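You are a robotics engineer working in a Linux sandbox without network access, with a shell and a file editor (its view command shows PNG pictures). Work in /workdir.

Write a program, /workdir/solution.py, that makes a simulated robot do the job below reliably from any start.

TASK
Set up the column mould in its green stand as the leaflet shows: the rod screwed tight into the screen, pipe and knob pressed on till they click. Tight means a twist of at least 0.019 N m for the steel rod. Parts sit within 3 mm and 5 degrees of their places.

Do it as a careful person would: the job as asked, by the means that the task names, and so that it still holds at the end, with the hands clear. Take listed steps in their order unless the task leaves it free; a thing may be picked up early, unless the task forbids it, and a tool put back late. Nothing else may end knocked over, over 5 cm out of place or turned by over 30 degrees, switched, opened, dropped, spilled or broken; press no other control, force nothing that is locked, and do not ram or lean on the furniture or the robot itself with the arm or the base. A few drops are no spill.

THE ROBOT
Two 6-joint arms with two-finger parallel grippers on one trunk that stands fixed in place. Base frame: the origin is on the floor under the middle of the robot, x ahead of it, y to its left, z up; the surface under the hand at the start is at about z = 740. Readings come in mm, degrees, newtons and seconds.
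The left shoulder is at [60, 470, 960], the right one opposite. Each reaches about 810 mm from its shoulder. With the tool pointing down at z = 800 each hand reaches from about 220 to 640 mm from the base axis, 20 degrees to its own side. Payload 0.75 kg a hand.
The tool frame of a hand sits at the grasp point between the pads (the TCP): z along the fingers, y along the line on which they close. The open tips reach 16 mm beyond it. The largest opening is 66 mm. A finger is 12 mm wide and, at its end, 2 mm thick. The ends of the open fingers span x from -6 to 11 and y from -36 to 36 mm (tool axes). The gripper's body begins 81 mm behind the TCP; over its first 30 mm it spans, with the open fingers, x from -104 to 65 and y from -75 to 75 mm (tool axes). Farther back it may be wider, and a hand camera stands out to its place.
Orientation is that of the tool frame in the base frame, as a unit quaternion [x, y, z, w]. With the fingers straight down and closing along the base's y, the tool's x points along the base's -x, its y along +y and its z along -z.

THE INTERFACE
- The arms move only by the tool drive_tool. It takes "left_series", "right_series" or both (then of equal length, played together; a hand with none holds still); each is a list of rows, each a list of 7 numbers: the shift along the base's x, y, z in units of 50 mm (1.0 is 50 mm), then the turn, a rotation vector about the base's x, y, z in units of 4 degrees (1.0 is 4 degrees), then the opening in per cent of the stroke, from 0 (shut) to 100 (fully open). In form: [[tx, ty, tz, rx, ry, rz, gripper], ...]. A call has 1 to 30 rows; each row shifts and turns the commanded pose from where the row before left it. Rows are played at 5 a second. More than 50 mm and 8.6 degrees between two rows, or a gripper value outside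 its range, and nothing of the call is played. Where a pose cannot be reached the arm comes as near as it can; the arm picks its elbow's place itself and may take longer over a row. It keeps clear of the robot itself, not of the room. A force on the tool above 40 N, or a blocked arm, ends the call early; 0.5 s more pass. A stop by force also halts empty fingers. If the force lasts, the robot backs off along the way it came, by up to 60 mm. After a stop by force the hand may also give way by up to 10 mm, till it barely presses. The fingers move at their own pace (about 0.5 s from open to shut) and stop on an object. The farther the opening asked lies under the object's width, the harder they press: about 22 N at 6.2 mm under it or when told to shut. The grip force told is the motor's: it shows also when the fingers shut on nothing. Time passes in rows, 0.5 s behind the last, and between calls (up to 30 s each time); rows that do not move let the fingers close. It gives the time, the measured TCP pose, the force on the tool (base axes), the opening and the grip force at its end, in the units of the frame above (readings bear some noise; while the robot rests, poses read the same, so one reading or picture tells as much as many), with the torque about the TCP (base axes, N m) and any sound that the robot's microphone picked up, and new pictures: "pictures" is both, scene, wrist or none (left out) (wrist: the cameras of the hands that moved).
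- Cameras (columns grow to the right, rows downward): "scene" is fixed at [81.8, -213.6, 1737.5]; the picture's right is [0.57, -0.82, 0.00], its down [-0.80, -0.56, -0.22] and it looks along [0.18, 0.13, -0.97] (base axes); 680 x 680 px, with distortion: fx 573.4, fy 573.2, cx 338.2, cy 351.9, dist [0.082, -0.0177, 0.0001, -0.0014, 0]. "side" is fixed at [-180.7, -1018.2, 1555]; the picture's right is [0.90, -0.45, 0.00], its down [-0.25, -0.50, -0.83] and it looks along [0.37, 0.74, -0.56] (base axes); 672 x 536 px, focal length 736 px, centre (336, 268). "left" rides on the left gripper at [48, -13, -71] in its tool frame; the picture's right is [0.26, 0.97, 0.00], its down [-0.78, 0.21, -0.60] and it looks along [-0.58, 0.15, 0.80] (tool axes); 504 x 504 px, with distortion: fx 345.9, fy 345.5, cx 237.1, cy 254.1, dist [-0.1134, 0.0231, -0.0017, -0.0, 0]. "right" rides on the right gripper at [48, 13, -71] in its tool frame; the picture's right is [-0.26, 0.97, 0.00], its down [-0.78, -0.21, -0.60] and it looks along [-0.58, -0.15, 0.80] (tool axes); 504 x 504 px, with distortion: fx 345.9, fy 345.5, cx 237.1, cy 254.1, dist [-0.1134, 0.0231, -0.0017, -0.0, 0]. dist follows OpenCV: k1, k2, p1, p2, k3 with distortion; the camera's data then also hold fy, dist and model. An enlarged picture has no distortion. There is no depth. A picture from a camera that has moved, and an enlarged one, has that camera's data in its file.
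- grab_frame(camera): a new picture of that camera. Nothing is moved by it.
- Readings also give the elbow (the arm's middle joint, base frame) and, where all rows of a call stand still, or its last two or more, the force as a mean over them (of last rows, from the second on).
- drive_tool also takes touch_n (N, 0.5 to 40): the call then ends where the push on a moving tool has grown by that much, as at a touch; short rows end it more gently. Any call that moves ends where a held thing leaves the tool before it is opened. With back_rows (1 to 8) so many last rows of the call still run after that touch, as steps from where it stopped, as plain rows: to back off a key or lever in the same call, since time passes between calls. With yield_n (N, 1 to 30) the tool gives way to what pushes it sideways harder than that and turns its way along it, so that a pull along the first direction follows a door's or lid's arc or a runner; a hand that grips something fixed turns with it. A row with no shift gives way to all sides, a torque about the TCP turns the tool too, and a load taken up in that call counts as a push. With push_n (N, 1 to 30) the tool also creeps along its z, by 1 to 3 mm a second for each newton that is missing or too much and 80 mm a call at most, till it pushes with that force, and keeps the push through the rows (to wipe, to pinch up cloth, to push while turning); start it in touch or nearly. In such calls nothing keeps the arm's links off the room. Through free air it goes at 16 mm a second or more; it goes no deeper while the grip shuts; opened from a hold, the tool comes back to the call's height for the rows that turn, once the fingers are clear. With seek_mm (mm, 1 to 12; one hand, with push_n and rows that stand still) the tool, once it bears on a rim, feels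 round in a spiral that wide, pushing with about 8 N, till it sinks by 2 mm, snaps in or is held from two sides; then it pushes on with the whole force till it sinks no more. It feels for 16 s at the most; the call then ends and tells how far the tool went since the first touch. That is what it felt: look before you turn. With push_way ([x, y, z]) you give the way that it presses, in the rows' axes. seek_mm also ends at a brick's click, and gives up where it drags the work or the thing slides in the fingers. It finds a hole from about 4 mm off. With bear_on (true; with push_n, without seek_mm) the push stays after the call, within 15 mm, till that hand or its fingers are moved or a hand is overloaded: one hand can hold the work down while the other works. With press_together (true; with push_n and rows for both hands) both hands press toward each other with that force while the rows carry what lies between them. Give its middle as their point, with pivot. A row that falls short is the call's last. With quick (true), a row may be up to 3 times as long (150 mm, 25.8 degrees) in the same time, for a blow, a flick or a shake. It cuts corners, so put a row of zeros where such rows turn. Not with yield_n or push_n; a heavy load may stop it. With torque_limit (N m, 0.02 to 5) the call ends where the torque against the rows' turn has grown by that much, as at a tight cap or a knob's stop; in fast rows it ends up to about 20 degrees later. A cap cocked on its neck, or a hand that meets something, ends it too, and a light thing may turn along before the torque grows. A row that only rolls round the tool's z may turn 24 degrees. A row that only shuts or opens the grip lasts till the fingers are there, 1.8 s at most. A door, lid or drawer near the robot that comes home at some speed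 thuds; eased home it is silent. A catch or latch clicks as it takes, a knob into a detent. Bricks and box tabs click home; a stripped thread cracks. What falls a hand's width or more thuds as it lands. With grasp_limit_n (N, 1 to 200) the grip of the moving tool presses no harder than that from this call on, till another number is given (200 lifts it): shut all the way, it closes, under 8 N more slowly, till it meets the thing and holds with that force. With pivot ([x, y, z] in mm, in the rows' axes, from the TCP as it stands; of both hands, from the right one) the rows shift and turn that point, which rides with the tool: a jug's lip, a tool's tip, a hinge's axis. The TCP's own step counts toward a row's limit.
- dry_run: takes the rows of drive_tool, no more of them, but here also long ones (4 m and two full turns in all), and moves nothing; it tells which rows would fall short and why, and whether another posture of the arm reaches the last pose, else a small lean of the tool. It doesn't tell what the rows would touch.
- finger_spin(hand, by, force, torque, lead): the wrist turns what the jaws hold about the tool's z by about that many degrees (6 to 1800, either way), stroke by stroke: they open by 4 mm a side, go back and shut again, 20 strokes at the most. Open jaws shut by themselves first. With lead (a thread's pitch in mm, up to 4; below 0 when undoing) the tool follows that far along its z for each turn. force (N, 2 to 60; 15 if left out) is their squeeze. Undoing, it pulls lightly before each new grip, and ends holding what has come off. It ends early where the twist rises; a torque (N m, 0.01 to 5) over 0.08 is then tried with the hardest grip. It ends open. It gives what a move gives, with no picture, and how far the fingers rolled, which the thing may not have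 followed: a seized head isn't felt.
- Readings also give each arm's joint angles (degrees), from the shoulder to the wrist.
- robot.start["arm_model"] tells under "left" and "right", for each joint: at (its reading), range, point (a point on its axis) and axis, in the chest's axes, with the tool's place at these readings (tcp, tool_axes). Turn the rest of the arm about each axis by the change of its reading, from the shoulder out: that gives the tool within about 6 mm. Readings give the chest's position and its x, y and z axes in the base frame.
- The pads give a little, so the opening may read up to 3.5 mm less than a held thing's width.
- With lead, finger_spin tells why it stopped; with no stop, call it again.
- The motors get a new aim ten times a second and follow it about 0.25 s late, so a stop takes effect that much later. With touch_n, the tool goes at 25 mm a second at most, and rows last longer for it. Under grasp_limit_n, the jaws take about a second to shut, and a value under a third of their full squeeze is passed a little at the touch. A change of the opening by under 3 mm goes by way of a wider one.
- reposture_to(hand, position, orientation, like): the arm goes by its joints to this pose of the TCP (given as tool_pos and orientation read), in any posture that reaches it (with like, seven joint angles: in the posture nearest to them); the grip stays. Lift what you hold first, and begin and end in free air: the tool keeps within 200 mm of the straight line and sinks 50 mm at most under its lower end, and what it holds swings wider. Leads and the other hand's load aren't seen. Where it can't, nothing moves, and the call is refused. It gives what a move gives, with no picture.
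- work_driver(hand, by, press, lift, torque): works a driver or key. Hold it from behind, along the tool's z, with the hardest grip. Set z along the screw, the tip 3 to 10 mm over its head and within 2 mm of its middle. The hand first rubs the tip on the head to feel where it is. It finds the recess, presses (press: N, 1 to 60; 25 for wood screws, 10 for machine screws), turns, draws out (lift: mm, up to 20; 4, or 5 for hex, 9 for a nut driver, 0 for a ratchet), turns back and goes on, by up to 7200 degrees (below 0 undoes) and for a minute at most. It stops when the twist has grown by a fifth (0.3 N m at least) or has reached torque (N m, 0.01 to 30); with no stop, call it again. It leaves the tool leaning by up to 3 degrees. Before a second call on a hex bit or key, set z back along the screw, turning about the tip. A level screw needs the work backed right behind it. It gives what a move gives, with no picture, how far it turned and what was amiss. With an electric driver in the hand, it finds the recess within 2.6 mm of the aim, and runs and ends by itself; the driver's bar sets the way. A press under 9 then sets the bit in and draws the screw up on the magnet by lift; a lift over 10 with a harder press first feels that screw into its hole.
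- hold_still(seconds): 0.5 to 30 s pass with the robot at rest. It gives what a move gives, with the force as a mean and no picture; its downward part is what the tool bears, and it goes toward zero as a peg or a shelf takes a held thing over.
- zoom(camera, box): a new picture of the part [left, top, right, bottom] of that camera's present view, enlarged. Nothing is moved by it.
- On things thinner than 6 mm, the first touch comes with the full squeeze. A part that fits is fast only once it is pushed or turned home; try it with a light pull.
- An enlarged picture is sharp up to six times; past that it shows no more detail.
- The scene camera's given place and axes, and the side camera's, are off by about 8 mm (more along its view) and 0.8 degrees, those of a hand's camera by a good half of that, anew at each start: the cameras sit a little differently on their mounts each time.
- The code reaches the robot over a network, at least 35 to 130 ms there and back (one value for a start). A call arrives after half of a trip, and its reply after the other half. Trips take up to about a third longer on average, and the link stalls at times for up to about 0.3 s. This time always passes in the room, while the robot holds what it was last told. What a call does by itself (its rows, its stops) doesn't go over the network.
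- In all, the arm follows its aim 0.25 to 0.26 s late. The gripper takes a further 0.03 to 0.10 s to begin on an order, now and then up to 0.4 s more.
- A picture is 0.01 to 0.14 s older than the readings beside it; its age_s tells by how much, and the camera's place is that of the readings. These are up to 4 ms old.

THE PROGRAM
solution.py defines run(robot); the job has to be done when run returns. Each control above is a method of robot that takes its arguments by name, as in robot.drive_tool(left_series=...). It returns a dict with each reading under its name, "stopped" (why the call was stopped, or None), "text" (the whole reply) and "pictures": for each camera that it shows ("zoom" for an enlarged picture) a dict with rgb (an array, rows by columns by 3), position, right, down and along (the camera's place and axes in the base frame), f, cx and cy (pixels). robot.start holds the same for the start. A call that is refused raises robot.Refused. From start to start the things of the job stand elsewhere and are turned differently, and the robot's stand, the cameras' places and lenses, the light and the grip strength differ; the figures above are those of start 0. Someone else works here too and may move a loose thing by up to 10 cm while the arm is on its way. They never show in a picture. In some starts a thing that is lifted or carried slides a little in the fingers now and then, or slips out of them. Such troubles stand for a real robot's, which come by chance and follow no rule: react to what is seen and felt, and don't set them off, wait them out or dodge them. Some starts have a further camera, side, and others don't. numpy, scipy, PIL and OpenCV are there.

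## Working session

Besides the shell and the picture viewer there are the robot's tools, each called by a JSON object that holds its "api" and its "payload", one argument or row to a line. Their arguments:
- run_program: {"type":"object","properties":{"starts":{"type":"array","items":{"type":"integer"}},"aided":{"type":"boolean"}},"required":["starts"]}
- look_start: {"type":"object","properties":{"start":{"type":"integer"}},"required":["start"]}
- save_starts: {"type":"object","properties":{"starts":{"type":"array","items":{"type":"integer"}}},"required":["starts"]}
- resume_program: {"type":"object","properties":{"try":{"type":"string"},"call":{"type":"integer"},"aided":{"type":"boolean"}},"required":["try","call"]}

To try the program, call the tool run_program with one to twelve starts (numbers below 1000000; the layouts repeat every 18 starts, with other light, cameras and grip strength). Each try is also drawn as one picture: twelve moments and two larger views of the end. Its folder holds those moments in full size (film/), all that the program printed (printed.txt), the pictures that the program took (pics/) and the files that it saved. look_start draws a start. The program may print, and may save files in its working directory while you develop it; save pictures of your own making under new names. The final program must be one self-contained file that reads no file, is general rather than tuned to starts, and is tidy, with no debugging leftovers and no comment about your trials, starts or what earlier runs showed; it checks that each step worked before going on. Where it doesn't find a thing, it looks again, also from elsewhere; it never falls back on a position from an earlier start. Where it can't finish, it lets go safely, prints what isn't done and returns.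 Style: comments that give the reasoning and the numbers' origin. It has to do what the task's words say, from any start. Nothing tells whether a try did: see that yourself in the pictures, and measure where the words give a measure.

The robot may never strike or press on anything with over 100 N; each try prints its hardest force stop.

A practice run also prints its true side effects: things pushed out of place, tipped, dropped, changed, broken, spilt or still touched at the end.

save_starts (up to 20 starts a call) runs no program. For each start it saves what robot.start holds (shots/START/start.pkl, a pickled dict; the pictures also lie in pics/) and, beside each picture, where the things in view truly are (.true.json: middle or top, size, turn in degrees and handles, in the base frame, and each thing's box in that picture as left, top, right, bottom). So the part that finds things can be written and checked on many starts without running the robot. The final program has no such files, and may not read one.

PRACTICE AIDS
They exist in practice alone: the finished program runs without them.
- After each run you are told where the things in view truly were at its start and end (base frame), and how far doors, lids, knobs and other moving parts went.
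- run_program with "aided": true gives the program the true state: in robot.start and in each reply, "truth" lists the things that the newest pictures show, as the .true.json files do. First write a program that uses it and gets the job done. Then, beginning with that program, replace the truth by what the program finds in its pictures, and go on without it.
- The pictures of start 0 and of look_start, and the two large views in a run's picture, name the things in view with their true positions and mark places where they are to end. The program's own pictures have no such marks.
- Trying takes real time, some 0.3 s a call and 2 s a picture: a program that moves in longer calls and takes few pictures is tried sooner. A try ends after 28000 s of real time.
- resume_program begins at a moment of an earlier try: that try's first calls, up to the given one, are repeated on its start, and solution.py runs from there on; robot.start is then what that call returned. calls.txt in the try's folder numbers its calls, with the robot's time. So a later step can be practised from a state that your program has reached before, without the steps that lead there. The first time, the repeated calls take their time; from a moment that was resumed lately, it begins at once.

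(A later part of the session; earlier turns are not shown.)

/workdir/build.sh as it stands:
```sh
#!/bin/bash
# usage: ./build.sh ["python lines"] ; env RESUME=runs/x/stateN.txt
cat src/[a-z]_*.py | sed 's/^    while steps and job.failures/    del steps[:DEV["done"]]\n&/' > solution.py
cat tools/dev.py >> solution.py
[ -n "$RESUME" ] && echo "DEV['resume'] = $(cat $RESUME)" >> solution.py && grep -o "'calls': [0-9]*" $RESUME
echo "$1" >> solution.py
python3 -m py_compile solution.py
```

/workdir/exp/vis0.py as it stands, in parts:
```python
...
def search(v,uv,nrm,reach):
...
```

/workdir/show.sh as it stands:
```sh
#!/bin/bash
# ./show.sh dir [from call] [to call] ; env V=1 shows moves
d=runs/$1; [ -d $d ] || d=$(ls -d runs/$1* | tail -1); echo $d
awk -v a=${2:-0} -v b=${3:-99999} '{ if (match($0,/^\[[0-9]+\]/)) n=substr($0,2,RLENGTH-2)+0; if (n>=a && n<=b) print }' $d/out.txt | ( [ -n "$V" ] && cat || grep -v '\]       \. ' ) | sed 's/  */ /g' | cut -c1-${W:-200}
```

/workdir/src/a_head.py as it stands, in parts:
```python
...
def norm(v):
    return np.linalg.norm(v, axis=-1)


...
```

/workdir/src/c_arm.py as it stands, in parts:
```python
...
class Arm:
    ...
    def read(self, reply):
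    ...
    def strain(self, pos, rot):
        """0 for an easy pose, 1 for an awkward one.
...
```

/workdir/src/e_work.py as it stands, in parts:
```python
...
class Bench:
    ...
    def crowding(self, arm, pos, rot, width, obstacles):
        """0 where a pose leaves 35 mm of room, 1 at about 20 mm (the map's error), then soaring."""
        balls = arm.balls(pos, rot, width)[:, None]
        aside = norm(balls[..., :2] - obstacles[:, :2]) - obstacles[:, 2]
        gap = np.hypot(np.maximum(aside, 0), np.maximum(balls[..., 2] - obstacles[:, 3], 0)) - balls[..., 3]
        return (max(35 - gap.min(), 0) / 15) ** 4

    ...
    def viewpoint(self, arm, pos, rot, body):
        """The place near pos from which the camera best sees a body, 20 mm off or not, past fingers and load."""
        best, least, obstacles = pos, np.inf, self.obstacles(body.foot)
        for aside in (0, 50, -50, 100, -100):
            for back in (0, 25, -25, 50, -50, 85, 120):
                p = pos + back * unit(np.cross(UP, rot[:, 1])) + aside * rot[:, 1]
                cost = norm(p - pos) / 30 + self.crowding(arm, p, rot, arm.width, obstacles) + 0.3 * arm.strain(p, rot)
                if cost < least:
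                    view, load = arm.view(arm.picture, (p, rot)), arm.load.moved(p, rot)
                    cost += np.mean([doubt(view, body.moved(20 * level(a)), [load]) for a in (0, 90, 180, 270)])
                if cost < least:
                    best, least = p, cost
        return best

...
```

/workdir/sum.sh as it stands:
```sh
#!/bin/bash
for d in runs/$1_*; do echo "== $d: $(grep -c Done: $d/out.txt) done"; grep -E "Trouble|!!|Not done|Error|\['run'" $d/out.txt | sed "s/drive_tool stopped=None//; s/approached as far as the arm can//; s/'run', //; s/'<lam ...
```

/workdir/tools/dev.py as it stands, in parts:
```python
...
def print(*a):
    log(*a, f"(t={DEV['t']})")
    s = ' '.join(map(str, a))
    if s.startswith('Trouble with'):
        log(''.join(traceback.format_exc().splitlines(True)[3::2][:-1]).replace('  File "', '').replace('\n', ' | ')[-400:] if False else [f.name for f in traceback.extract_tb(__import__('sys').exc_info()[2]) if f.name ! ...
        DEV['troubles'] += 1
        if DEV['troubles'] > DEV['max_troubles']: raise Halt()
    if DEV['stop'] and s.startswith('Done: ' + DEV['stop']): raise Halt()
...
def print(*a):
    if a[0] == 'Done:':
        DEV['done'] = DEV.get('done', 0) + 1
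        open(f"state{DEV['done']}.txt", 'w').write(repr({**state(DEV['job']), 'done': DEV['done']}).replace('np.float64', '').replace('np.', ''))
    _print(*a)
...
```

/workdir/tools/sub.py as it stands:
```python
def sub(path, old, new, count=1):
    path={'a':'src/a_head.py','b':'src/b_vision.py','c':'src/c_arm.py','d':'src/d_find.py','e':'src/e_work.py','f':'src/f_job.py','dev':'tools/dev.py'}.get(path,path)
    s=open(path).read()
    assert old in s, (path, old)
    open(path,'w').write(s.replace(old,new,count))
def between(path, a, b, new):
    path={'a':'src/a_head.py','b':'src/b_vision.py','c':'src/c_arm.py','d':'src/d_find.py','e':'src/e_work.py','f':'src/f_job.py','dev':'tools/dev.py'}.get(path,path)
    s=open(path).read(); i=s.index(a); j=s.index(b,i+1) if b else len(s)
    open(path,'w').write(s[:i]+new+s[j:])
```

View /workdir/tmp/a.png

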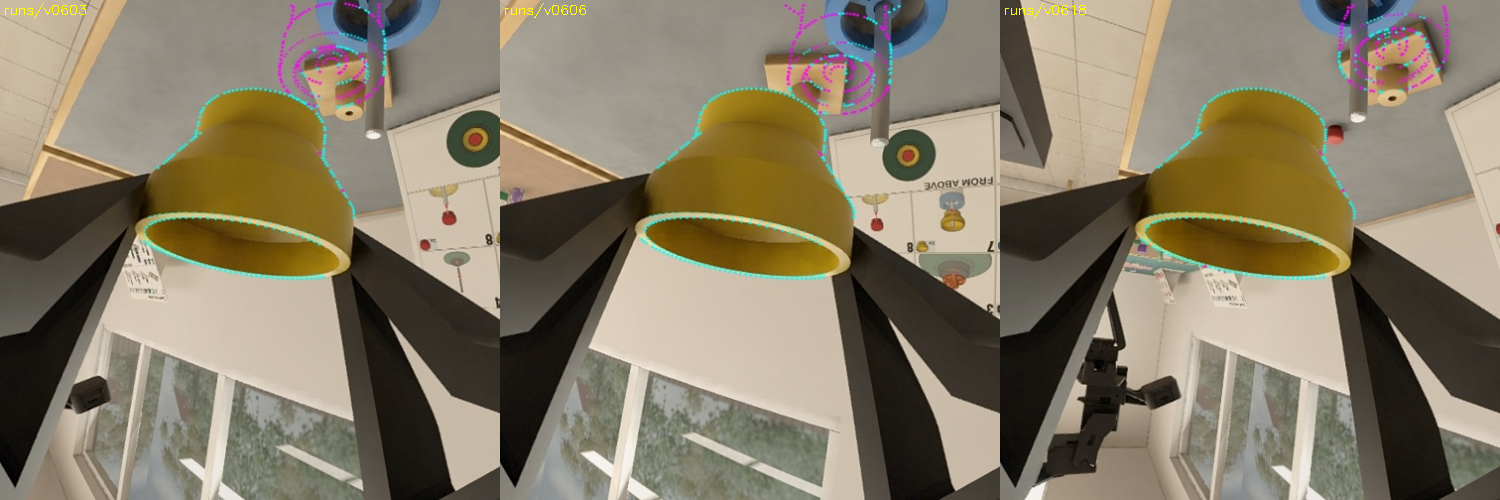

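View /workdir/runs/048_start60/film.png

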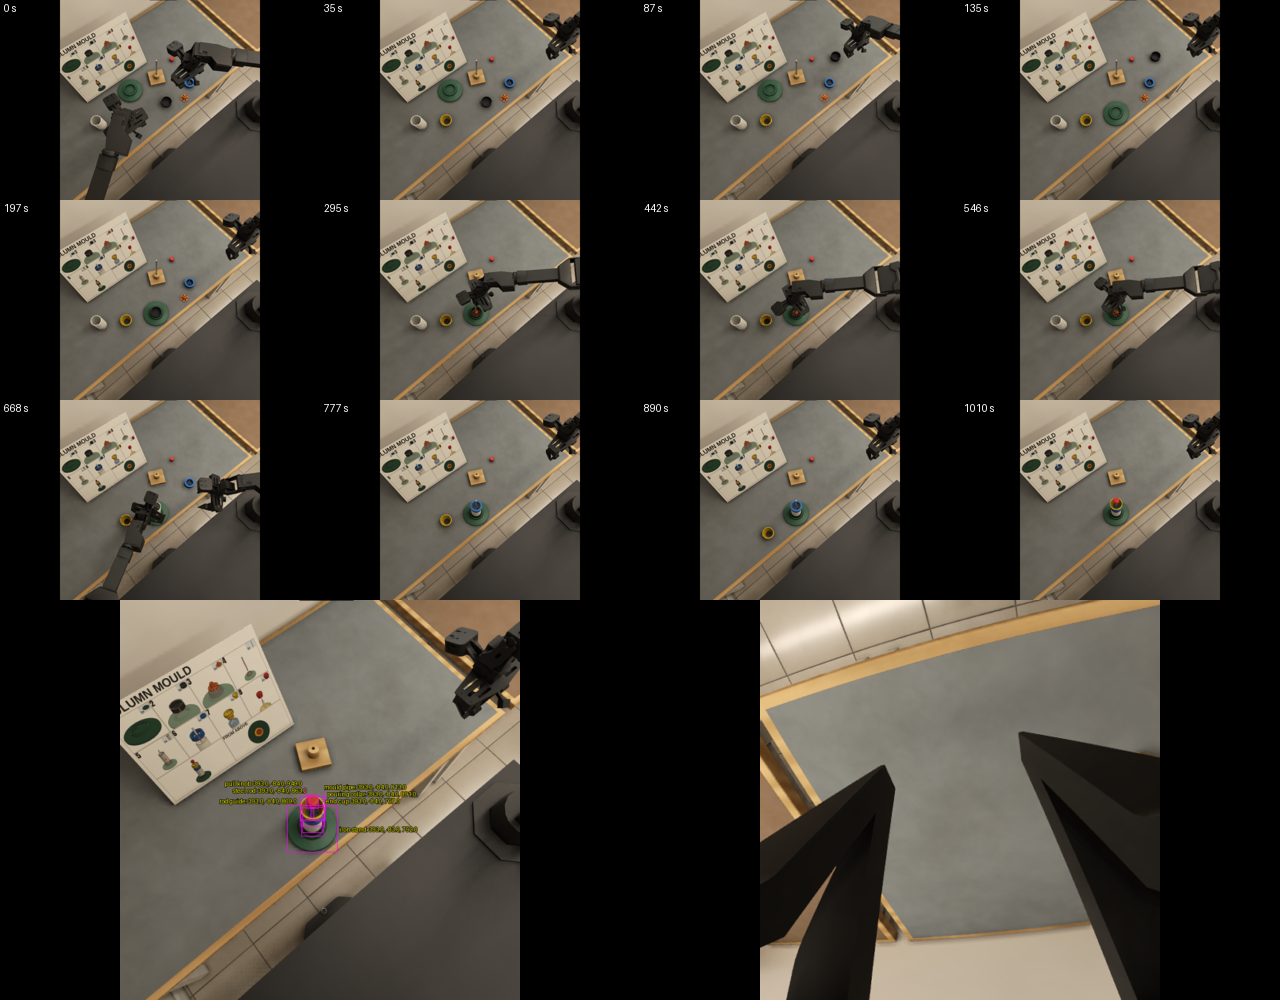

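```bash
cd /workdir && cat > /tmp/e.py <<'EOF'
exec(open('tools/sub.py').read())
sub('e', "for back in (0, 25, -25, 50, -50, 85, 120):", "for back in (0, 25, -25, 50, -50, 85, 120, 160):")
sub('e', "cost = norm(p - pos) / 30 + self.crowding(arm, p, rot, arm.width, obstacles) + 0.3 * arm.strain(p, rot)",
 "cost = norm(p - pos) / 30 / (1 + self.failures) ** 2\n                cost += self.crowding(arm, p, rot, arm.width, obstacles) + 0.3 * arm.strain(p, rot)")
EOF
python3 /tmp/e.py && ./build.sh "DEV['max_troubles']=8"
```

```text
(no output)
```

{"api": "run_program", "payload": {
  "starts": [61,62,63,64,65,66,67,68,69,70,71,72],
  "aided": true
}}

```text
start 61: the program ran to its end; ended at 928 s after 716 calls; force stops 0; side effects: none; picture: runs/049_start61/film.png
truly, at the start (base frame, mm): iron stand middle [427.0, 49.0, 752.0], turned -88.0 degrees; end cup middle [262.0, -114.0, 753.0], turned -35.0 degrees; flower screen middle [265.0, -227.0, 751.0], turned -101.0 degrees; rod guide middle [405.0, -303.0, 750.0], turned 107.0 degrees; pouring collar middle [585.0, 140.0, 760.0], turned -109.0 degrees; steel rod middle [421.0, -100.0, 843.0], turned -72.0 degrees; mould pipe middle [570.0, 242.0, 795.0], turned 97.0 degrees; pull knob middle [529.0, -185.0, 751.0], turned 37.0 degrees; rod holder middle [421.0, -100.0, 764.0], turned -72.0 degrees
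truly, at the end (base frame, mm): iron stand middle [305.0, -15.0, 752.0], turned -92.0 degrees; end cup middle [306.0, -14.0, 767.0], turned 35.0 degrees; flower screen middle [306.0, -14.0, 769.0], turned -145.0 degrees; rod guide middle [306.0, -14.0, 869.0], turned 170.0 degrees; pouring collar middle [305.0, -14.0, 891.0], turned -141.0 degrees; steel rod middle [306.0, -14.0, 863.0], turned 62.0 degrees; mould pipe middle [306.0, -14.0, 813.0], turned 62.0 degrees; pull knob middle [306.0, -14.0, 949.0], turned 65.0 degrees
done 14 troubles 1 calls 716 t 927.7 cpu 131

start 62: the program ran to its end; ended at 780 s after 621 calls; force stops 0; side effects: none; picture: runs/049_start62/film.png
truly, at the start (base frame, mm): iron stand middle [288.0, -53.0, 752.0], turned 114.0 degrees; end cup middle [440.0, 46.0, 753.0], turned -88.0 degrees; flower screen middle [364.0, 135.0, 751.0], turned -171.0 degrees; rod guide middle [388.0, -366.0, 750.0], turned 148.0 degrees; pouring collar middle [343.0, 249.0, 760.0], turned -16.0 degrees; steel rod middle [404.0, -213.0, 843.0], turned -100.0 degrees; mould pipe middle [435.0, -104.0, 795.0], turned 56.0 degrees; pull knob middle [309.0, -215.0, 751.0], turned 167.0 degrees; rod holder middle [404.0, -213.0, 764.0], turned -100.0 degrees; column mould leaflet middle [614.0, -38.0, 873.0], turned -88.0 degrees
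truly, at the end (base frame, mm): iron stand middle [287.0, -53.0, 752.0], turned 114.0 degrees; end cup middle [287.0, -53.0, 767.0], turned -116.0 degrees; flower screen middle [288.0, -52.0, 769.0], turned 7.0 degrees; rod guide middle [288.0, -52.0, 869.0], turned -168.0 degrees; pouring collar middle [288.0, -52.0, 891.0], turned 17.0 degrees; steel rod middle [288.0, -52.0, 863.0], turned -64.0 degrees; mould pipe middle [287.0, -53.0, 813.0], turned 75.0 degrees; pull knob middle [288.0, -52.0, 949.0], turned -132.0 degrees; rod holder middle [403.0, -214.0, 764.0], turned -100.0 degrees
done 14 troubles 0 calls 621 t 780.0 cpu 117

start 63: the program ran to its end; ended at 886 s after 685 calls; force stops 0; side effects: none; picture: runs/049_start63/film.png
truly, at the start (base frame, mm): iron stand middle [532.0, -97.0, 752.0], turned -127.0 degrees; end cup middle [379.0, -31.0, 753.0], turned 88.0 degrees; flower screen middle [363.0, -268.0, 751.0], turned -140.0 degrees; rod guide middle [541.0, -397.0, 750.0], turned -133.0 degrees; pouring collar middle [418.0, 162.0, 760.0], turned 52.0 degrees; steel rod middle [596.0, -273.0, 843.0], turned -115.0 degrees; mould pipe middle [318.0, -164.0, 795.0], turned -48.0 degrees; pull knob middle [461.0, -311.0, 751.0], turned -77.0 degrees; rod holder middle [596.0, -273.0, 764.0], turned -115.0 degrees
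truly, at the end (base frame, mm): iron stand middle [351.0, -52.0, 752.0], turned -125.0 degrees; end cup middle [351.0, -52.0, 767.0], turned 18.0 degrees; flower screen middle [351.0, -51.0, 769.0], turned 126.0 degrees; rod guide middle [351.0, -51.0, 869.0], turned -86.0 degrees; pouring collar middle [350.0, -51.0, 891.0], turned 78.0 degrees; steel rod middle [351.0, -51.0, 863.0], turned -36.0 degrees; mould pipe middle [351.0, -52.0, 813.0], turned -86.0 degrees; pull knob middle [351.0, -51.0, 949.0], turned -44.0 degrees; rod holder middle [595.0, -274.0, 764.0], turned -115.0 degrees
done 14 troubles 0 calls 685 t 885.8 cpu 113

start 64: the program ran to its end; ended at 903 s after 695 calls; force stops 0; side effects: none; picture: runs/049_start64/film.png
truly, at the start (base frame, mm): iron stand middle [314.0, 166.0, 752.0], turned 99.0 degrees; end cup middle [264.0, -96.0, 753.0], turned -9.0 degrees; flower screen middle [454.0, -111.0, 751.0], turned 144.0 degrees; rod guide middle [585.0, -296.0, 750.0], turned -90.0 degrees; pouring collar middle [555.0, 75.0, 760.0], turned 4.0 degrees; steel rod middle [447.0, -304.0, 843.0], turned -81.0 degrees; mould pipe middle [302.0, -187.0, 795.0], turned -146.0 degrees; pull knob middle [337.0, -293.0, 751.0], turned -36.0 degrees; rod holder middle [447.0, -304.0, 764.0], turned -81.0 degrees; column mould leaflet middle [730.0, 21.0, 873.0], turned -86.0 degrees
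truly, at the end (base frame, mm): iron stand middle [309.0, -47.0, 752.0], turned 102.0 degrees; end cup middle [309.0, -47.0, 767.0], turned 148.0 degrees; flower screen middle [309.0, -47.0, 769.0], turned 104.0 degrees; rod guide middle [309.0, -47.0, 869.0], turned 20.0 degrees; pouring collar middle [309.0, -46.0, 891.0], turned -20.0 degrees; steel rod middle [309.0, -47.0, 863.0], turned 54.0 degrees; mould pipe middle [309.0, -47.0, 813.0], turned -95.0 degrees; pull knob middle [309.0, -47.0, 949.0], turned 20.0 degrees; rod holder middle [446.0, -305.0, 764.0], turned -81.0 degrees
done 14 troubles 1 calls 695 t 903.2 cpu 114

start 65: the program ran to its end; ended at 856 s after 683 calls; force stops 0; side effects: none; picture: runs/049_start65/film.png
truly, at the start (base frame, mm): iron stand middle [327.0, 44.0, 752.0], turned 102.0 degrees; end cup middle [314.0, -121.0, 753.0], turned -103.0 degrees; flower screen middle [256.0, -340.0, 751.0], turned -76.0 degrees; rod guide middle [423.0, -90.0, 750.0], turned -93.0 degrees; pouring collar middle [342.0, 225.0, 760.0], turned 122.0 degrees; steel rod middle [452.0, -242.0, 843.0], turned -119.0 degrees; mould pipe middle [482.0, 135.0, 795.0], turned -173.0 degrees; pull knob middle [258.0, -211.0, 751.0], turned -130.0 degrees; rod holder middle [452.0, -242.0, 764.0], turned -119.0 degrees
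truly, at the end (base frame, mm): iron stand middle [309.0, -43.0, 752.0], turned 105.0 degrees; end cup middle [309.0, -44.0, 767.0], turned -108.0 degrees; flower screen middle [309.0, -45.0, 769.0], turned -57.0 degrees; rod guide middle [309.0, -44.0, 869.0], turned -154.0 degrees; pouring collar middle [309.0, -44.0, 891.0], turned 158.0 degrees; steel rod middle [309.0, -45.0, 863.0], turned 85.0 degrees; mould pipe middle [309.0, -44.0, 813.0], turned 168.0 degrees; pull knob middle [309.0, -45.0, 949.0], turned 175.0 degrees; rod holder middle [451.0, -242.0, 764.0], turned -118.0 degrees
done 14 troubles 0 calls 683 t 856.4 cpu 110

start 66: the program ran to its end; ended at 844 s after 661 calls; force stops 0; side effects: none; picture: runs/049_start66/film.png
truly, at the start (base frame, mm): iron stand middle [500.0, -54.0, 752.0], turned -90.0 degrees; end cup middle [491.0, 249.0, 753.0], turned -1.0 degrees; flower screen middle [439.0, 109.0, 751.0], turned -139.0 degrees; rod guide middle [398.0, -315.0, 750.0], turned 126.0 degrees; pouring collar middle [546.0, 82.0, 760.0], turned -47.0 degrees; steel rod middle [488.0, -197.0, 843.0], turned -91.0 degrees; mould pipe middle [285.0, 84.0, 795.0], turned 70.0 degrees; pull knob middle [336.0, -155.0, 751.0], turned -111.0 degrees; rod holder middle [488.0, -197.0, 764.0], turned -91.0 degrees
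truly, at the end (base frame, mm): iron stand middle [305.0, -45.0, 752.0], turned -87.0 degrees; end cup middle [305.0, -46.0, 767.0], turned -50.0 degrees; flower screen middle [305.0, -47.0, 769.0], turned 178.0 degrees; rod guide middle [305.0, -46.0, 869.0], turned 122.0 degrees; pouring collar middle [304.0, -46.0, 891.0], turned -74.0 degrees; steel rod middle [305.0, -47.0, 863.0], turned 65.0 degrees; mould pipe middle [305.0, -46.0, 813.0], turned 46.0 degrees; pull knob middle [305.0, -47.0, 949.0], turned -160.0 degrees; rod holder middle [488.0, -197.0, 764.0], turned -91.0 degrees
done 14 troubles 1 calls 661 t 843.7 cpu 123

start 67: the program ran to its end; ended at 827 s after 655 calls; force stops 0; side effects: none; picture: runs/049_start67/film.png
truly, at the start (base frame, mm): iron stand middle [425.0, -71.0, 752.0], turned -81.0 degrees; end cup middle [326.0, 74.0, 753.0], turned -83.0 degrees; flower screen middle [561.0, 85.0, 751.0], turned 18.0 degrees; rod guide middle [405.0, -279.0, 750.0], turned 175.0 degrees; pouring collar middle [279.0, 187.0, 760.0], turned -23.0 degrees; steel rod middle [518.0, -253.0, 843.0], turned -73.0 degrees; mould pipe middle [408.0, 95.0, 795.0], turned 177.0 degrees; pull knob middle [458.0, -387.0, 751.0], turned 83.0 degrees; rod holder middle [518.0, -253.0, 764.0], turned -73.0 degrees; column mould leaflet middle [726.0, 14.0, 873.0], turned -91.0 degrees
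truly, at the end (base frame, mm): iron stand middle [299.0, -47.0, 752.0], turned -80.0 degrees; end cup middle [300.0, -47.0, 767.0], turned -68.0 degrees; flower screen middle [300.0, -47.0, 769.0], turned -66.0 degrees; rod guide middle [300.0, -47.0, 869.0], turned -155.0 degrees; pouring collar middle [300.0, -45.0, 891.0], turned 26.0 degrees; steel rod middle [300.0, -47.0, 863.0], turned 37.0 degrees; mould pipe middle [300.0, -47.0, 813.0], turned 143.0 degrees; pull knob middle [300.0, -47.0, 949.0], turned 132.0 degrees; rod holder middle [517.0, -255.0, 764.0], turned -73.0 degrees
done 14 troubles 0 calls 655 t 826.7 cpu 114

start 68: the program ran to its end; ended at 846 s after 652 calls; force stops 0; side effects: none; picture: runs/049_start68/film.png
truly, at the start (base frame, mm): iron stand middle [497.0, -52.0, 752.0], turned -98.0 degrees; end cup middle [297.0, -164.0, 753.0], turned -8.0 degrees; flower screen middle [308.0, -366.0, 751.0], turned -96.0 degrees; rod guide middle [363.0, -243.0, 750.0], turned 92.0 degrees; pouring collar middle [316.0, 258.0, 760.0], turned 44.0 degrees; steel rod middle [472.0, -240.0, 843.0], turned -58.0 degrees; mould pipe middle [387.0, 107.0, 795.0], turned 112.0 degrees; pull knob middle [241.0, -239.0, 751.0], turned -174.0 degrees; rod holder middle [472.0, -240.0, 764.0], turned -58.0 degrees
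truly, at the end (base frame, mm): iron stand middle [306.0, -41.0, 752.0], turned -90.0 degrees; end cup middle [307.0, -41.0, 767.0], turned -43.0 degrees; flower screen middle [307.0, -42.0, 769.0], turned -28.0 degrees; rod guide middle [307.0, -41.0, 869.0], turned 130.0 degrees; pouring collar middle [307.0, -41.0, 891.0], turned -43.0 degrees; steel rod middle [307.0, -42.0, 863.0], turned 148.0 degrees; mould pipe middle [307.0, -41.0, 813.0], turned 130.0 degrees; pull knob middle [307.0, -42.0, 949.0], turned 101.0 degrees; rod holder middle [471.0, -240.0, 764.0], turned -58.0 degrees
done 14 troubles 0 calls 652 t 846.3 cpu 123

start 69: the program ran to its end; ended at 815 s after 633 calls; force stops 0; side effects: none; picture: runs/049_start69/film.png
truly, at the start (base frame, mm): iron stand middle [364.0, -25.0, 752.0], turned -90.0 degrees; end cup middle [326.0, 93.0, 753.0], turned 173.0 degrees; flower screen middle [326.0, -186.0, 751.0], turned 174.0 degrees; rod guide middle [331.0, -308.0, 750.0], turned 101.0 degrees; pouring collar middle [440.0, 206.0, 760.0], turned 81.0 degrees; steel rod middle [418.0, -165.0, 843.0], turned -90.0 degrees; mould pipe middle [273.0, 345.0, 795.0], turned -169.0 degrees; pull knob middle [509.0, -87.0, 751.0], turned -145.0 degrees; rod holder middle [418.0, -165.0, 764.0], turned -90.0 degrees; column mould leaflet middle [691.0, 96.0, 873.0], turned -81.0 degrees
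truly, at the end (base frame, mm): iron stand middle [274.0, -51.0, 752.0], turned -80.0 degrees; end cup middle [274.0, -52.0, 767.0], turned 163.0 degrees; flower screen middle [274.0, -53.0, 769.0], turned -179.0 degrees; rod guide middle [273.0, -52.0, 869.0], turned 133.0 degrees; pouring collar middle [273.0, -52.0, 891.0], turned 98.0 degrees; steel rod middle [274.0, -53.0, 863.0], turned 47.0 degrees; mould pipe middle [274.0, -52.0, 813.0], turned 114.0 degrees; pull knob middle [273.0, -53.0, 949.0], turned -105.0 degrees; rod holder middle [417.0, -165.0, 764.0], turned -90.0 degrees
done 14 troubles 0 calls 633 t 814.9 cpu 96

start 70: the program ran to its end; ended at 930 s after 702 calls; force stops 0; side effects: none; picture: runs/049_start70/film.png
truly, at the start (base frame, mm): iron stand middle [359.0, -23.0, 752.0], turned -81.0 degrees; end cup middle [270.0, 114.0, 753.0], turned 130.0 degrees; flower screen middle [391.0, 122.0, 751.0], turned -98.0 degrees; rod guide middle [395.0, -340.0, 750.0], turned 106.0 degrees; pouring collar middle [352.0, 241.0, 760.0], turned 177.0 degrees; steel rod middle [410.0, -169.0, 843.0], turned -85.0 degrees; mould pipe middle [471.0, 111.0, 795.0], turned -31.0 degrees; pull knob middle [484.0, -38.0, 751.0], turned -9.0 degrees; rod holder middle [410.0, -169.0, 764.0], turned -85.0 degrees
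truly, at the end (base frame, mm): iron stand middle [280.0, -56.0, 752.0], turned -79.0 degrees; end cup middle [280.0, -56.0, 767.0], turned -128.0 degrees; flower screen middle [280.0, -57.0, 769.0], turned -118.0 degrees; rod guide middle [280.0, -56.0, 869.0], turned 149.0 degrees; pouring collar middle [280.0, -56.0, 891.0], turned -146.0 degrees; steel rod middle [280.0, -57.0, 863.0], turned 64.0 degrees; mould pipe middle [280.0, -56.0, 813.0], turned -52.0 degrees; pull knob middle [280.0, -56.0, 949.0], turned 9.0 degrees; rod holder middle [410.0, -169.0, 764.0], turned -85.0 degrees
done 14 troubles 1 calls 702 t 929.7 cpu 154

start 71: the program ran to its end; ended at 887 s after 700 calls; force stops 0; side effects: none; picture: runs/049_start71/film.png
truly, at the start (base frame, mm): iron stand middle [315.0, 84.0, 752.0], turned 169.0 degrees; end cup middle [476.0, 124.0, 753.0], turned -93.0 degrees; flower screen middle [422.0, -293.0, 751.0], turned 38.0 degrees; rod guide middle [376.0, -117.0, 750.0], turned -28.0 degrees; pouring collar middle [510.0, -56.0, 760.0], turned 146.0 degrees; steel rod middle [537.0, -230.0, 843.0], turned -64.0 degrees; mould pipe middle [397.0, 277.0, 795.0], turned 142.0 degrees; pull knob middle [254.0, -93.0, 751.0], turned -148.0 degrees; rod holder middle [537.0, -230.0, 764.0], turned -64.0 degrees; column mould leaflet middle [730.0, -52.0, 873.0], turned -91.0 degrees
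truly, at the end (base frame, mm): iron stand middle [307.0, -20.0, 752.0], turned 170.0 degrees; end cup middle [307.0, -20.0, 767.0], turned -126.0 degrees; flower screen middle [307.0, -21.0, 769.0], turned -8.0 degrees; rod guide middle [307.0, -21.0, 869.0], turned -61.0 degrees; pouring collar middle [307.0, -21.0, 891.0], turned 163.0 degrees; steel rod middle [307.0, -21.0, 863.0], turned 33.0 degrees; mould pipe middle [307.0, -20.0, 813.0], turned 60.0 degrees; pull knob middle [307.0, -21.0, 949.0], turned -135.0 degrees; rod holder middle [535.0, -231.0, 764.0], turned -64.0 degrees
done 14 troubles 0 calls 700 t 886.8 cpu 113

start 72: the program ran to its end; ended at 957 s after 708 calls; force stops 0; side effects: none; picture: runs/049_start72/film.png
truly, at the start (base frame, mm): iron stand middle [402.0, -37.0, 752.0], turned 5.0 degrees; end cup middle [474.0, 163.0, 753.0], turned 149.0 degrees; flower screen middle [324.0, -408.0, 751.0], turned -115.0 degrees; rod guide middle [285.0, -298.0, 750.0], turned -140.0 degrees; pouring collar middle [241.0, 115.0, 760.0], turned -49.0 degrees; steel rod middle [398.0, -278.0, 843.0], turned -90.0 degrees; mould pipe middle [253.0, -13.0, 795.0], turned -131.0 degrees; pull knob middle [402.0, -410.0, 751.0], turned -21.0 degrees; rod holder middle [398.0, -278.0, 764.0], turned -90.0 degrees; column mould leaflet middle [644.0, -205.0, 873.0], turned -100.0 degrees
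truly, at the end (base frame, mm): iron stand middle [308.0, -19.0, 752.0], turned 3.0 degrees; end cup middle [309.0, -18.0, 767.0], turned 114.0 degrees; flower screen middle [310.0, -18.0, 769.0], turned -83.0 degrees; rod guide middle [309.0, -18.0, 869.0], turned -57.0 degrees; pouring collar middle [309.0, -18.0, 891.0], turned 43.0 degrees; steel rod middle [310.0, -18.0, 863.0], turned 55.0 degrees; mould pipe middle [309.0, -18.0, 813.0], turned -173.0 degrees; pull knob middle [310.0, -18.0, 949.0], turned -29.0 degrees; rod holder middle [399.0, -279.0, 764.0], turned -90.0 degrees
done 14 troubles 2 calls 708 t 957.0 cpu 149
```

```bash
cd /workdir && ./sum.sh 049 | grep -v snap
```

```text
== runs/049_start61: 14 done
[114] Trouble with the cup in the stand: the cup is not seen where it should be (t=174.8)
[114] ['put_in', 'lay_in', 'bring', 'fetch', 'pick', 'grasp', 'measure']
== runs/049_start62: 14 done
== runs/049_start63: 14 done
== runs/049_start64: 14 done
[517] Trouble with the guide on the pipe: the guide is not seen where it should be (t=693.1)
[517] ['put_in', 'lay_in', 'bring', 'fetch', 'pick', 'grasp', 'measure']
== runs/049_start65: 14 done
== runs/049_start66: 14 done
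[487] Trouble with the guide on the pipe: the guide is not seen where it should be (t=636.4)
[487] ['put_in', 'lay_in', 'bring', 'fetch', 'pick', 'grasp', 'measure']
== runs/049_start67: 14 done
== runs/049_start68: 14 done
== runs/049_start69: 14 done
== runs/049_start70: 14 done
[54] Trouble with the cup in the stand: the cup is not seen where it should be (t=92.2)
[54] ['put_in', 'lay_in', 'bring', 'fetch', 'pick', 'grasp', 'measure']
[492] !! ["left hand out of reach, : row 1 (row 1: the arm can't take that pose from this posture; short by 0.0 mm and 3.0 degrees)"]
[510] !! ["left hand out of reach, : row 1 (row 1: the arm can't take that pose from this posture; short by 0.0 mm and 3.0 degrees)"]
== runs/049_start71: 14 done
== runs/049_start72: 14 done
[68] Trouble with bringing the stand within reach: the stand is not seen where it should be (t=96.5)
[68] ['make_site', 'draw_stand', 'grasp', 'measure']
[90] !! ["left hand out of reach, : row 15 (row 15: the arm would meet the robot's body; short by 5.0 mm and 0.0 degrees)"]
[99] Trouble with bringing the stand within reach: the stand did not come all the way (t=148.2)
[99] ['make_site', 'draw_stand']
```

```bash
cd /workdir && cat > exp/slides2.py <<'EOF'
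import re,sys,glob,numpy as np
for d in sorted(sum((glob.glob(f'runs/{a}_*') for a in sys.argv[1:]),[])):
    L=open(d+'/out.txt').read().split('\n'); prev=None; out=[]
    for i,l in enumerate(L):
        m=re.search(r'feed (\w+) to (\S+): (\S+) n',l)
        if m: lastfeed=float(m[3])
        if re.search(r'grip \w+ 0 ->',l): prev=('first',lastfeed,None)
        m=re.search(r'^\[(\d+)\]\s+load (\w+) pinch \[([^\]]*)\] h (\S+) axis \[([^\]]*)\] w (\S+)',l)
        if m and prev:
            h=float(m[4]); ax=float(m[5].split()[0])
            if abs(h-prev[1])>4 or (prev[2] is not None and abs(ax-prev[2])>5): out.append(f"[{m[1]}]{m[2]} {prev[0]} {prev[1]}->{h} ax {prev[2]}->{ax}")
            prev=('later',h,ax)
        if 'pop' in l: out.append(l[:6]+'pop')
        if 'stir |' in l: out.append(l[:6]+'stir')
    if out: print(d[5:],'; '.join(out))
EOF
python3 exp/slides2.py 044 045 047 048 049; W=220 ./show.sh 049_start72 60 135 | cut -c1-200
```

```text
044_start1 [111]cup first 18.3->30.0 ax None->-16.2; [165]screen later 12.7->18.1 ax -13.9->-13.8; [490] stir
044_start10 [478] stir
044_start12 [456] stir
044_start3 [453] stir
044_start5 [521] stir
044_start6 [168]screen first 14.4->10.2 ax None->-8.4; [508] stir
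044_start7 [463] stir
044_start9 [505] stir
045_start0 [495] stir
045_start11 [489] stir
045_start14 [476] stir
045_start15 [569] stir
045_start17 [499]pipe first 95.0->90.4 ax None->-30.2; [560] stir
045_start20 [542] stir
045_start22 [482] stir
045_start25 [505] stir
045_start3 [496] stir
045_start31 [475] stir
045_start34 [465] stir
045_start8 [109]screen later 14.8->15.0 ax -20.7->-29.3; [113]screen later 15.0->14.9 ax -29.3->-23.3; [447] stir
047_start3 [490] stir
047_start37 [499] stir; [615]collar later 31.1->35.2 ax -15.3->-14.0
047_start38 [260]rod first 119.1->138.2 ax None->-17.3; [539] stir
047_start39 [108]cup first 16.6->11.1 ax None->-20.4; [520] stir
047_start40 [212]rod first 118.9->143.1 ax None->-16.9; [499] stir
047_start41 [494] stir
047_start42 [467] stir
047_start44 [476] stir
047_start45 [484] stir
047_start46 [415]pipe first 95.5->113.3 ax None->-29.4; [507] stir
047_start48 [388]pipe first 95.2->116.6 ax None->-31.2
047_start50 [539] stir
048_start39 [503] stir
048_start48 [460] stir
048_start51 [93]cup later 17.6->16.9 ax -15.7->-25.2; [474] stir
048_start52 [119]screen later 15.5->24.4 ax -26.6->-24.8; [463] stir
048_start53 [497] stir; [614]collar later 30.3->36.4 ax -29.9->-28.7
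048_start54 [531] stir
048_start55 [517] stir
048_start56 [544] stir
048_start57 [224]rod first 118.2->113.7 ax None->-16.0; [511] stir; [644]guide later 8.5->8.3 ax 0.1->-5.2
048_start58 [513] stir
048_start59 [487] stir
048_start60 [487] stir
049_start61 [141]cup later 18.1->24.6 ax -9.7->-11.6; [522] stir
049_start62 [425] stir
049_start63 [483] stir
049_start64 [485] stir
049_start65 [493] stir
049_start66 [452] stir
049_start67 [467] stir
049_start68 [453] stir
049_start69 [441] stir
049_start70 [412]pipe first 93.8->88.8 ax None->-29.4; [485] stir; [614]collar first 29.8->25.5 ax None->-25.6
049_start71 [504] stir
049_start72 [147]cup later 16.8->16.5 ax -13.8->-8.0; [522] stir; [636]collar later 30.1->35.2 ax -24.7->-19.7
runs/049_start72
[60] plan stand [400.9 -33. ]->[279. -52.5] right cost 0.5 lean 15 yaw 0
[65] fit mould to stand [401.3 -34.1 739.4] tilt [0.2 0. ] q 1.00 n 172 moved [ 0.4 -1.2 -0.6] | stand [402.0, -37.0] z740.0 t0 y5.0
[66] fit mould to stand [401.5 -35.3 738.8] tilt [0.2 0.4] q 0.99 n 186 moved [ 0.2 -1.1 -0.6] | stand [402.0, -37.0] z740.0 t0 y5.0
[66] skew right [1.2 0.7 0. ]
[68] fit stand [404.2 -36.1 740.9] tilt [ 0.3 -0.2] q 0.07 n 107 moved [ 2.4 -1.5 1.8] | stand [331.0, 23.0] z740.0 t0 y4.0
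[68] Trouble with bringing the stand within reach: the stand is not seen where it should be (t=96.5)
[68] ['run', 'make_site', 'draw_stand', 'grasp', 'measure']
[75] survey stand bias [-11. 2.5] {'holder': [-1, 3], 'stand': [-2, 5], 'cup': [2, 0], 'screen': [-7, 8], 'guide': [-5, 8], 'collar': [1, 3], 'knob': [-7, 7], 'rod': [-1, 3], 'pipe': [-5, 2]}
[75] plan stand [329. 27.5]->[274. -52.5] left cost 0.7 lean 20 yaw -0
[80] fit mould to stand [332.4 26.9 733.6] tilt [-1.8 -1.8] q 0.89 n 178 moved [ 3.4 -0.6 -6.4] | stand [331.0, 23.0] z740.0 t0 y4.0
[80] fit mould to stand [332.4 26.9 733.6] tilt [-1.8 -1.8] q 0.90 n 179 moved [ 5.4 -4.6 -6.4] | stand [331.0, 23.0] z740.0 t0 y4.0
[81] fit mould to stand [331.9 27.5 732.7] tilt [-1.9 -2. ] q 0.91 n 193 moved [-0.5 0.6 -1. ] | stand [331.0, 23.0] z740.0 t0 y4.0
[81] skew left [-2. 1.9 0. ]
[83] fit stand [331.9 22.7 735.4] tilt [-0.3 -0.1] q 0.85 n 120 moved [ 3.5 -1. 2.1] | stand [331.0, 23.0] z740.0 t0 y4.0
[88] feed stand to 22.5: 22.4 n 4 miss [ 0.3 -0.1] push -0.3 | stand [331.0, 23.0] z740.0 t0 y4.0
[89] grip left 0 -> 8.9
[90] !! drive_tool stopped=None ["left hand out of reach, approached as far as the arm can: row 15 (row 15: the arm would meet the robot's body; short by 5.0 mm and 0.0 degrees)"]
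[92] grip left 27 -> 26.7
[99] survey stand bias [-11. 2.5] {'holder': [-1, 3], 'stand': [-1, 6], 'cup': [2, 0], 'screen': [-7, 8], 'guide': [-3, 8], 'collar': [1, 3], 'knob': [-7, 7], 'rod': [-1, 3], 'pipe': [-5, 2]}
[99] Trouble with bringing the stand within reach: the stand did not come all the way (t=148.2)
[99] ['run', 'make_site', 'draw_stand']
[100] survey stand bias [-11. 2.5] {'holder': [-1, 3], 'stand': [-1, 6], 'cup': [2, -1], 'screen': [-7, 8], 'guide': [-5, 8], 'collar': [1, 3], 'knob': [-7, 7], 'rod': [-1, 3], 'pipe': [-5, 2]}
[100] plan pipe [ 517.2 -506.3]->[ 517.2 -506.3] right cost 0.5 lean 0 yaw -45
[100] plan pipe [ 517.2 -506.3]->[ 517.2 -506.3] right cost 0.5 lean 0 yaw -45
[100] plan guide [ 280. -290.5]->[ 280. -290.5] right cost 2.2 lean 15 yaw -75
[100] plan guide [ 280. -290.5]->[ 280. -290.5] right cost 2.2 lean 15 yaw -75
[100] plan collar [242.4 118.3]->[242.4 118.3] left cost 1.4 lean 15 yaw -90
[100] plan collar [242.4 118.3]->[242.4 118.3] left cost 1.4 lean 15 yaw -90
[100] plan knob [ 394.9 -403.3]->[ 394.9 -403.3] right cost 0.8 lean 0 yaw -60
[100] plan knob [ 394.9 -403.3]->[ 394.9 -403.3] right cost 0.8 lean 0 yaw -60
[100] Done: bringing the stand within reach (t=148.2)
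[101] survey cup bias [-11. 2.5] {'holder': [-1, 3], 'stand': [-1, 6], 'cup': [2, 0], 'screen': [-7, 8], 'guide': [-3, 8], 'collar': [1, 3], 'knob': [-7, 7], 'rod': [-1, 3], 'pipe': [-5, 2]}
[101] plan cup [475.7 162.5]->[475.7 162.5] left cost 0.2 lean 10 yaw 0
[101] plan cup [475.7 162.5]->[306.5 -13.5] left cost 0.4 lean 15 yaw 0
[101] plan cup [475.7 162.5]->[475.7 162.5] left cost 0.2 lean 10 yaw 0
[106] fit cup [472.7 162.4 735.6] tilt [ 0.1 -0.8] q 0.87 n 135 moved [-3.1 -0.1 -4. ] | cup [474.0, 163.0] z740.0 t0 y149.0
[106] fit cup [472.7 162.4 735.6] tilt [ 0.1 -0.8] q 0.87 n 135 moved [ 6.9 -9.2 -4.4] | cup [474.0, 163.0] z740.0 t0 y149.0
[107] fit cup [472.5 162.7 736. ] tilt [ 0.7 -1. ] q 0.91 n 186 moved [-0.1 0.3 0.4] | cup [474.0, 163.0] z740.0 t0 y149.0
[107] skew left [-3. 1.2 -0. ]
[109] fit cup [473.8 161.2 737.7] tilt [0. 0.1] q 0.95 n 179 moved [-0.1 0.4 0.9] | cup [474.0, 163.0] z740.0 t0 y149.0
[118] feed cup to 18: 16.8 n 8 miss [-0.1 0.5] push -0.4 | cup [474.0, 163.0] z740.0 t0 y149.0
[119] grip left 0 -> 57.7
[121] fit cup [472.8 162.9 759.3] tilt [0.2 0.1] q 0.96 n 141 moved [ 1.1 0.4 -0. ] | cup [473.0, 164.0] z762.0 t0 y149.0
[121] load cup pinch [-0.1 -0. 0. ] h 16.9 axis [-15.2 0. ] w 57.7
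[121] viewpoint [0. 0. 0.] yaw 0 doubt 0.11
[125] fit cup [304.3 -13.5 788.5] tilt [0.3 0. ] q 0.89 n 130 moved [ 0.1 -0.1 -0.1] | cup [303.0, -15.0] z792.0 t2 y121.0
[125] load cup pinch [ 0.1 -0.1 -0. ] h 17.1 axis [-15.1 0.1] w 57.7
[125] fit mould to stand [311.5 -18.2 735.3] tilt [-1.3 0.6] q 0.79 n 73 moved [ 5. -4.7 -4.7] | stand [308.0, -19.0] z740.0 t0 y3.0
[126] fit mould to stand [311.6 -18.8 736.2] tilt [-1.4 0.7] q 0.93 n 70 moved [ 0.1 -0.6 0.9] | stand [308.0, -19.0] z740.0 t0 y3.0
[126] skew left [-2.3 2.6 0. ]
[132] feed cup to 32: 30.7 n 4 miss [-0.6 0.5] push -0.6 | cup [308.0, -18.0] z771.0 t1 y122.0
[133] fit cup [309.1 -17.2 766.7] tilt [-0.2 0.7] q 0.81 n 130 moved [-0. 0.1 0.1] | cup [308.0, -18.0] z771.0 t1 y122.0
[133] fit cup [309.1 -17.2 766.7] tilt [-0.2 0.8] q 0.81 n 130 moved [-0. 0.3 10.1] | cup [308.0, -18.0] z771.0 t1 y122.0
[133] fit cup [309. -17.1 766.8] tilt [-0.1 0.5] q 0.81 n 129 moved [ 1.5 -2.9 -0.1] | cup [308.0, -18.0] z771.0 t1 y122.0
[133] fit cup [306. -13.5 759.2] tilt [ 8.4 -9.6] q 0.58 n 144 moved [-0.6 -1. 2. ] | cup [308.0, -18.0] z771.0 t1 y122.0
[133] fit cup [306.7 -15.4 766.7] tilt [-4.1 9.7] q 0.57 n 129 moved [-3.9 5.1 -0.4] | cup [308.0, -18.0] z771.0 t1 y122.0
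[133] fit cup [314.4 -26. 759.2] tilt [-4.8 10.6] q 0.43 n 135 moved [ 2.7 -3.6 1.9] | cup [308.0, -18.0] z771.0 t1 y122.0
[133] load cup pinch [-0. -0.1 0. ] h 17.0 axis [-15.2 0. ] w 57.7
[133] fit mould to stand [308.9 -17.6 735. ] tilt [ 0.1 -0. ] q 0.90 n 80 moved [-0.8 0.2 -0.9] | stand [308.0, -19.0] z740.0 t0 y3.0
[134] fit stand [309. -19.1 735.3] tilt [ 0.2 -0. ] q 0.68 n 75 moved [ 0.2 -1.5 0.3] | stand [308.0, -19.0] z740.0 t0 y3.0
[134] takes cup True off [-0.1 1.9] h 31.7<inf tilt 0.8
```

```bash
cd /workdir && cat src/[a-z]_*.py > tmp/final.py && awk 'length > 118 {print FILENAME": "FNR": "length}' src/*.py; python3 -m pyflakes tmp/final.py 2>&1 | head; python3 -m pycodestyle --max-line-length=120 tmp/final.py 2>&1 | head; python3 - <<'EOF'
import ast,re
s=open('/workdir/tmp/final.py').read()
t=ast.parse(s)
names=[n.name for n in ast.walk(t) if isinstance(n,(ast.FunctionDef,ast.ClassDef))]+[x.id for n in t.body if isinstance(n,ast.Assign) for tt in n.targets for x in ast.walk(tt) if isinstance(x,ast.Name)]
print([n for n in names if len(re.findall(r'\b'+n+r'\b',s))<2])
print([n.name for n in ast.walk(t) if isinstance(n,ast.FunctionDef) and not ast.get_docstring(n)])
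EOF
```

```text
src/b_vision.py: 192: 124
src/c_arm.py: 198: 119
src/e_work.py: 87: 122
src/f_job.py: 85: 121
src/f_job.py: 116: 121
python3.13: No module named pyflakes
python3.13: No module named pycodestyle
['run', 'on_level']
['unit', 'norm', 'turn_of', 'angle', 'heading', 'level', 'visible_edges', 'opening', 'measure', 'run', 'at', 'moved', 'turned', '__init__', 'project', 'ray', 'on_level', 'sample', 'shows', '__init__', 'call', 'read', 'solve', 'move', 'set_grip', 'to_tool', 'from_tool', 'look', '__init__', '__init__', 'mould', 'pick', 'release', '__init__', 'parts', 'take_hold', 'empty_hands', 'share', 'yaw', 'off_track']
```

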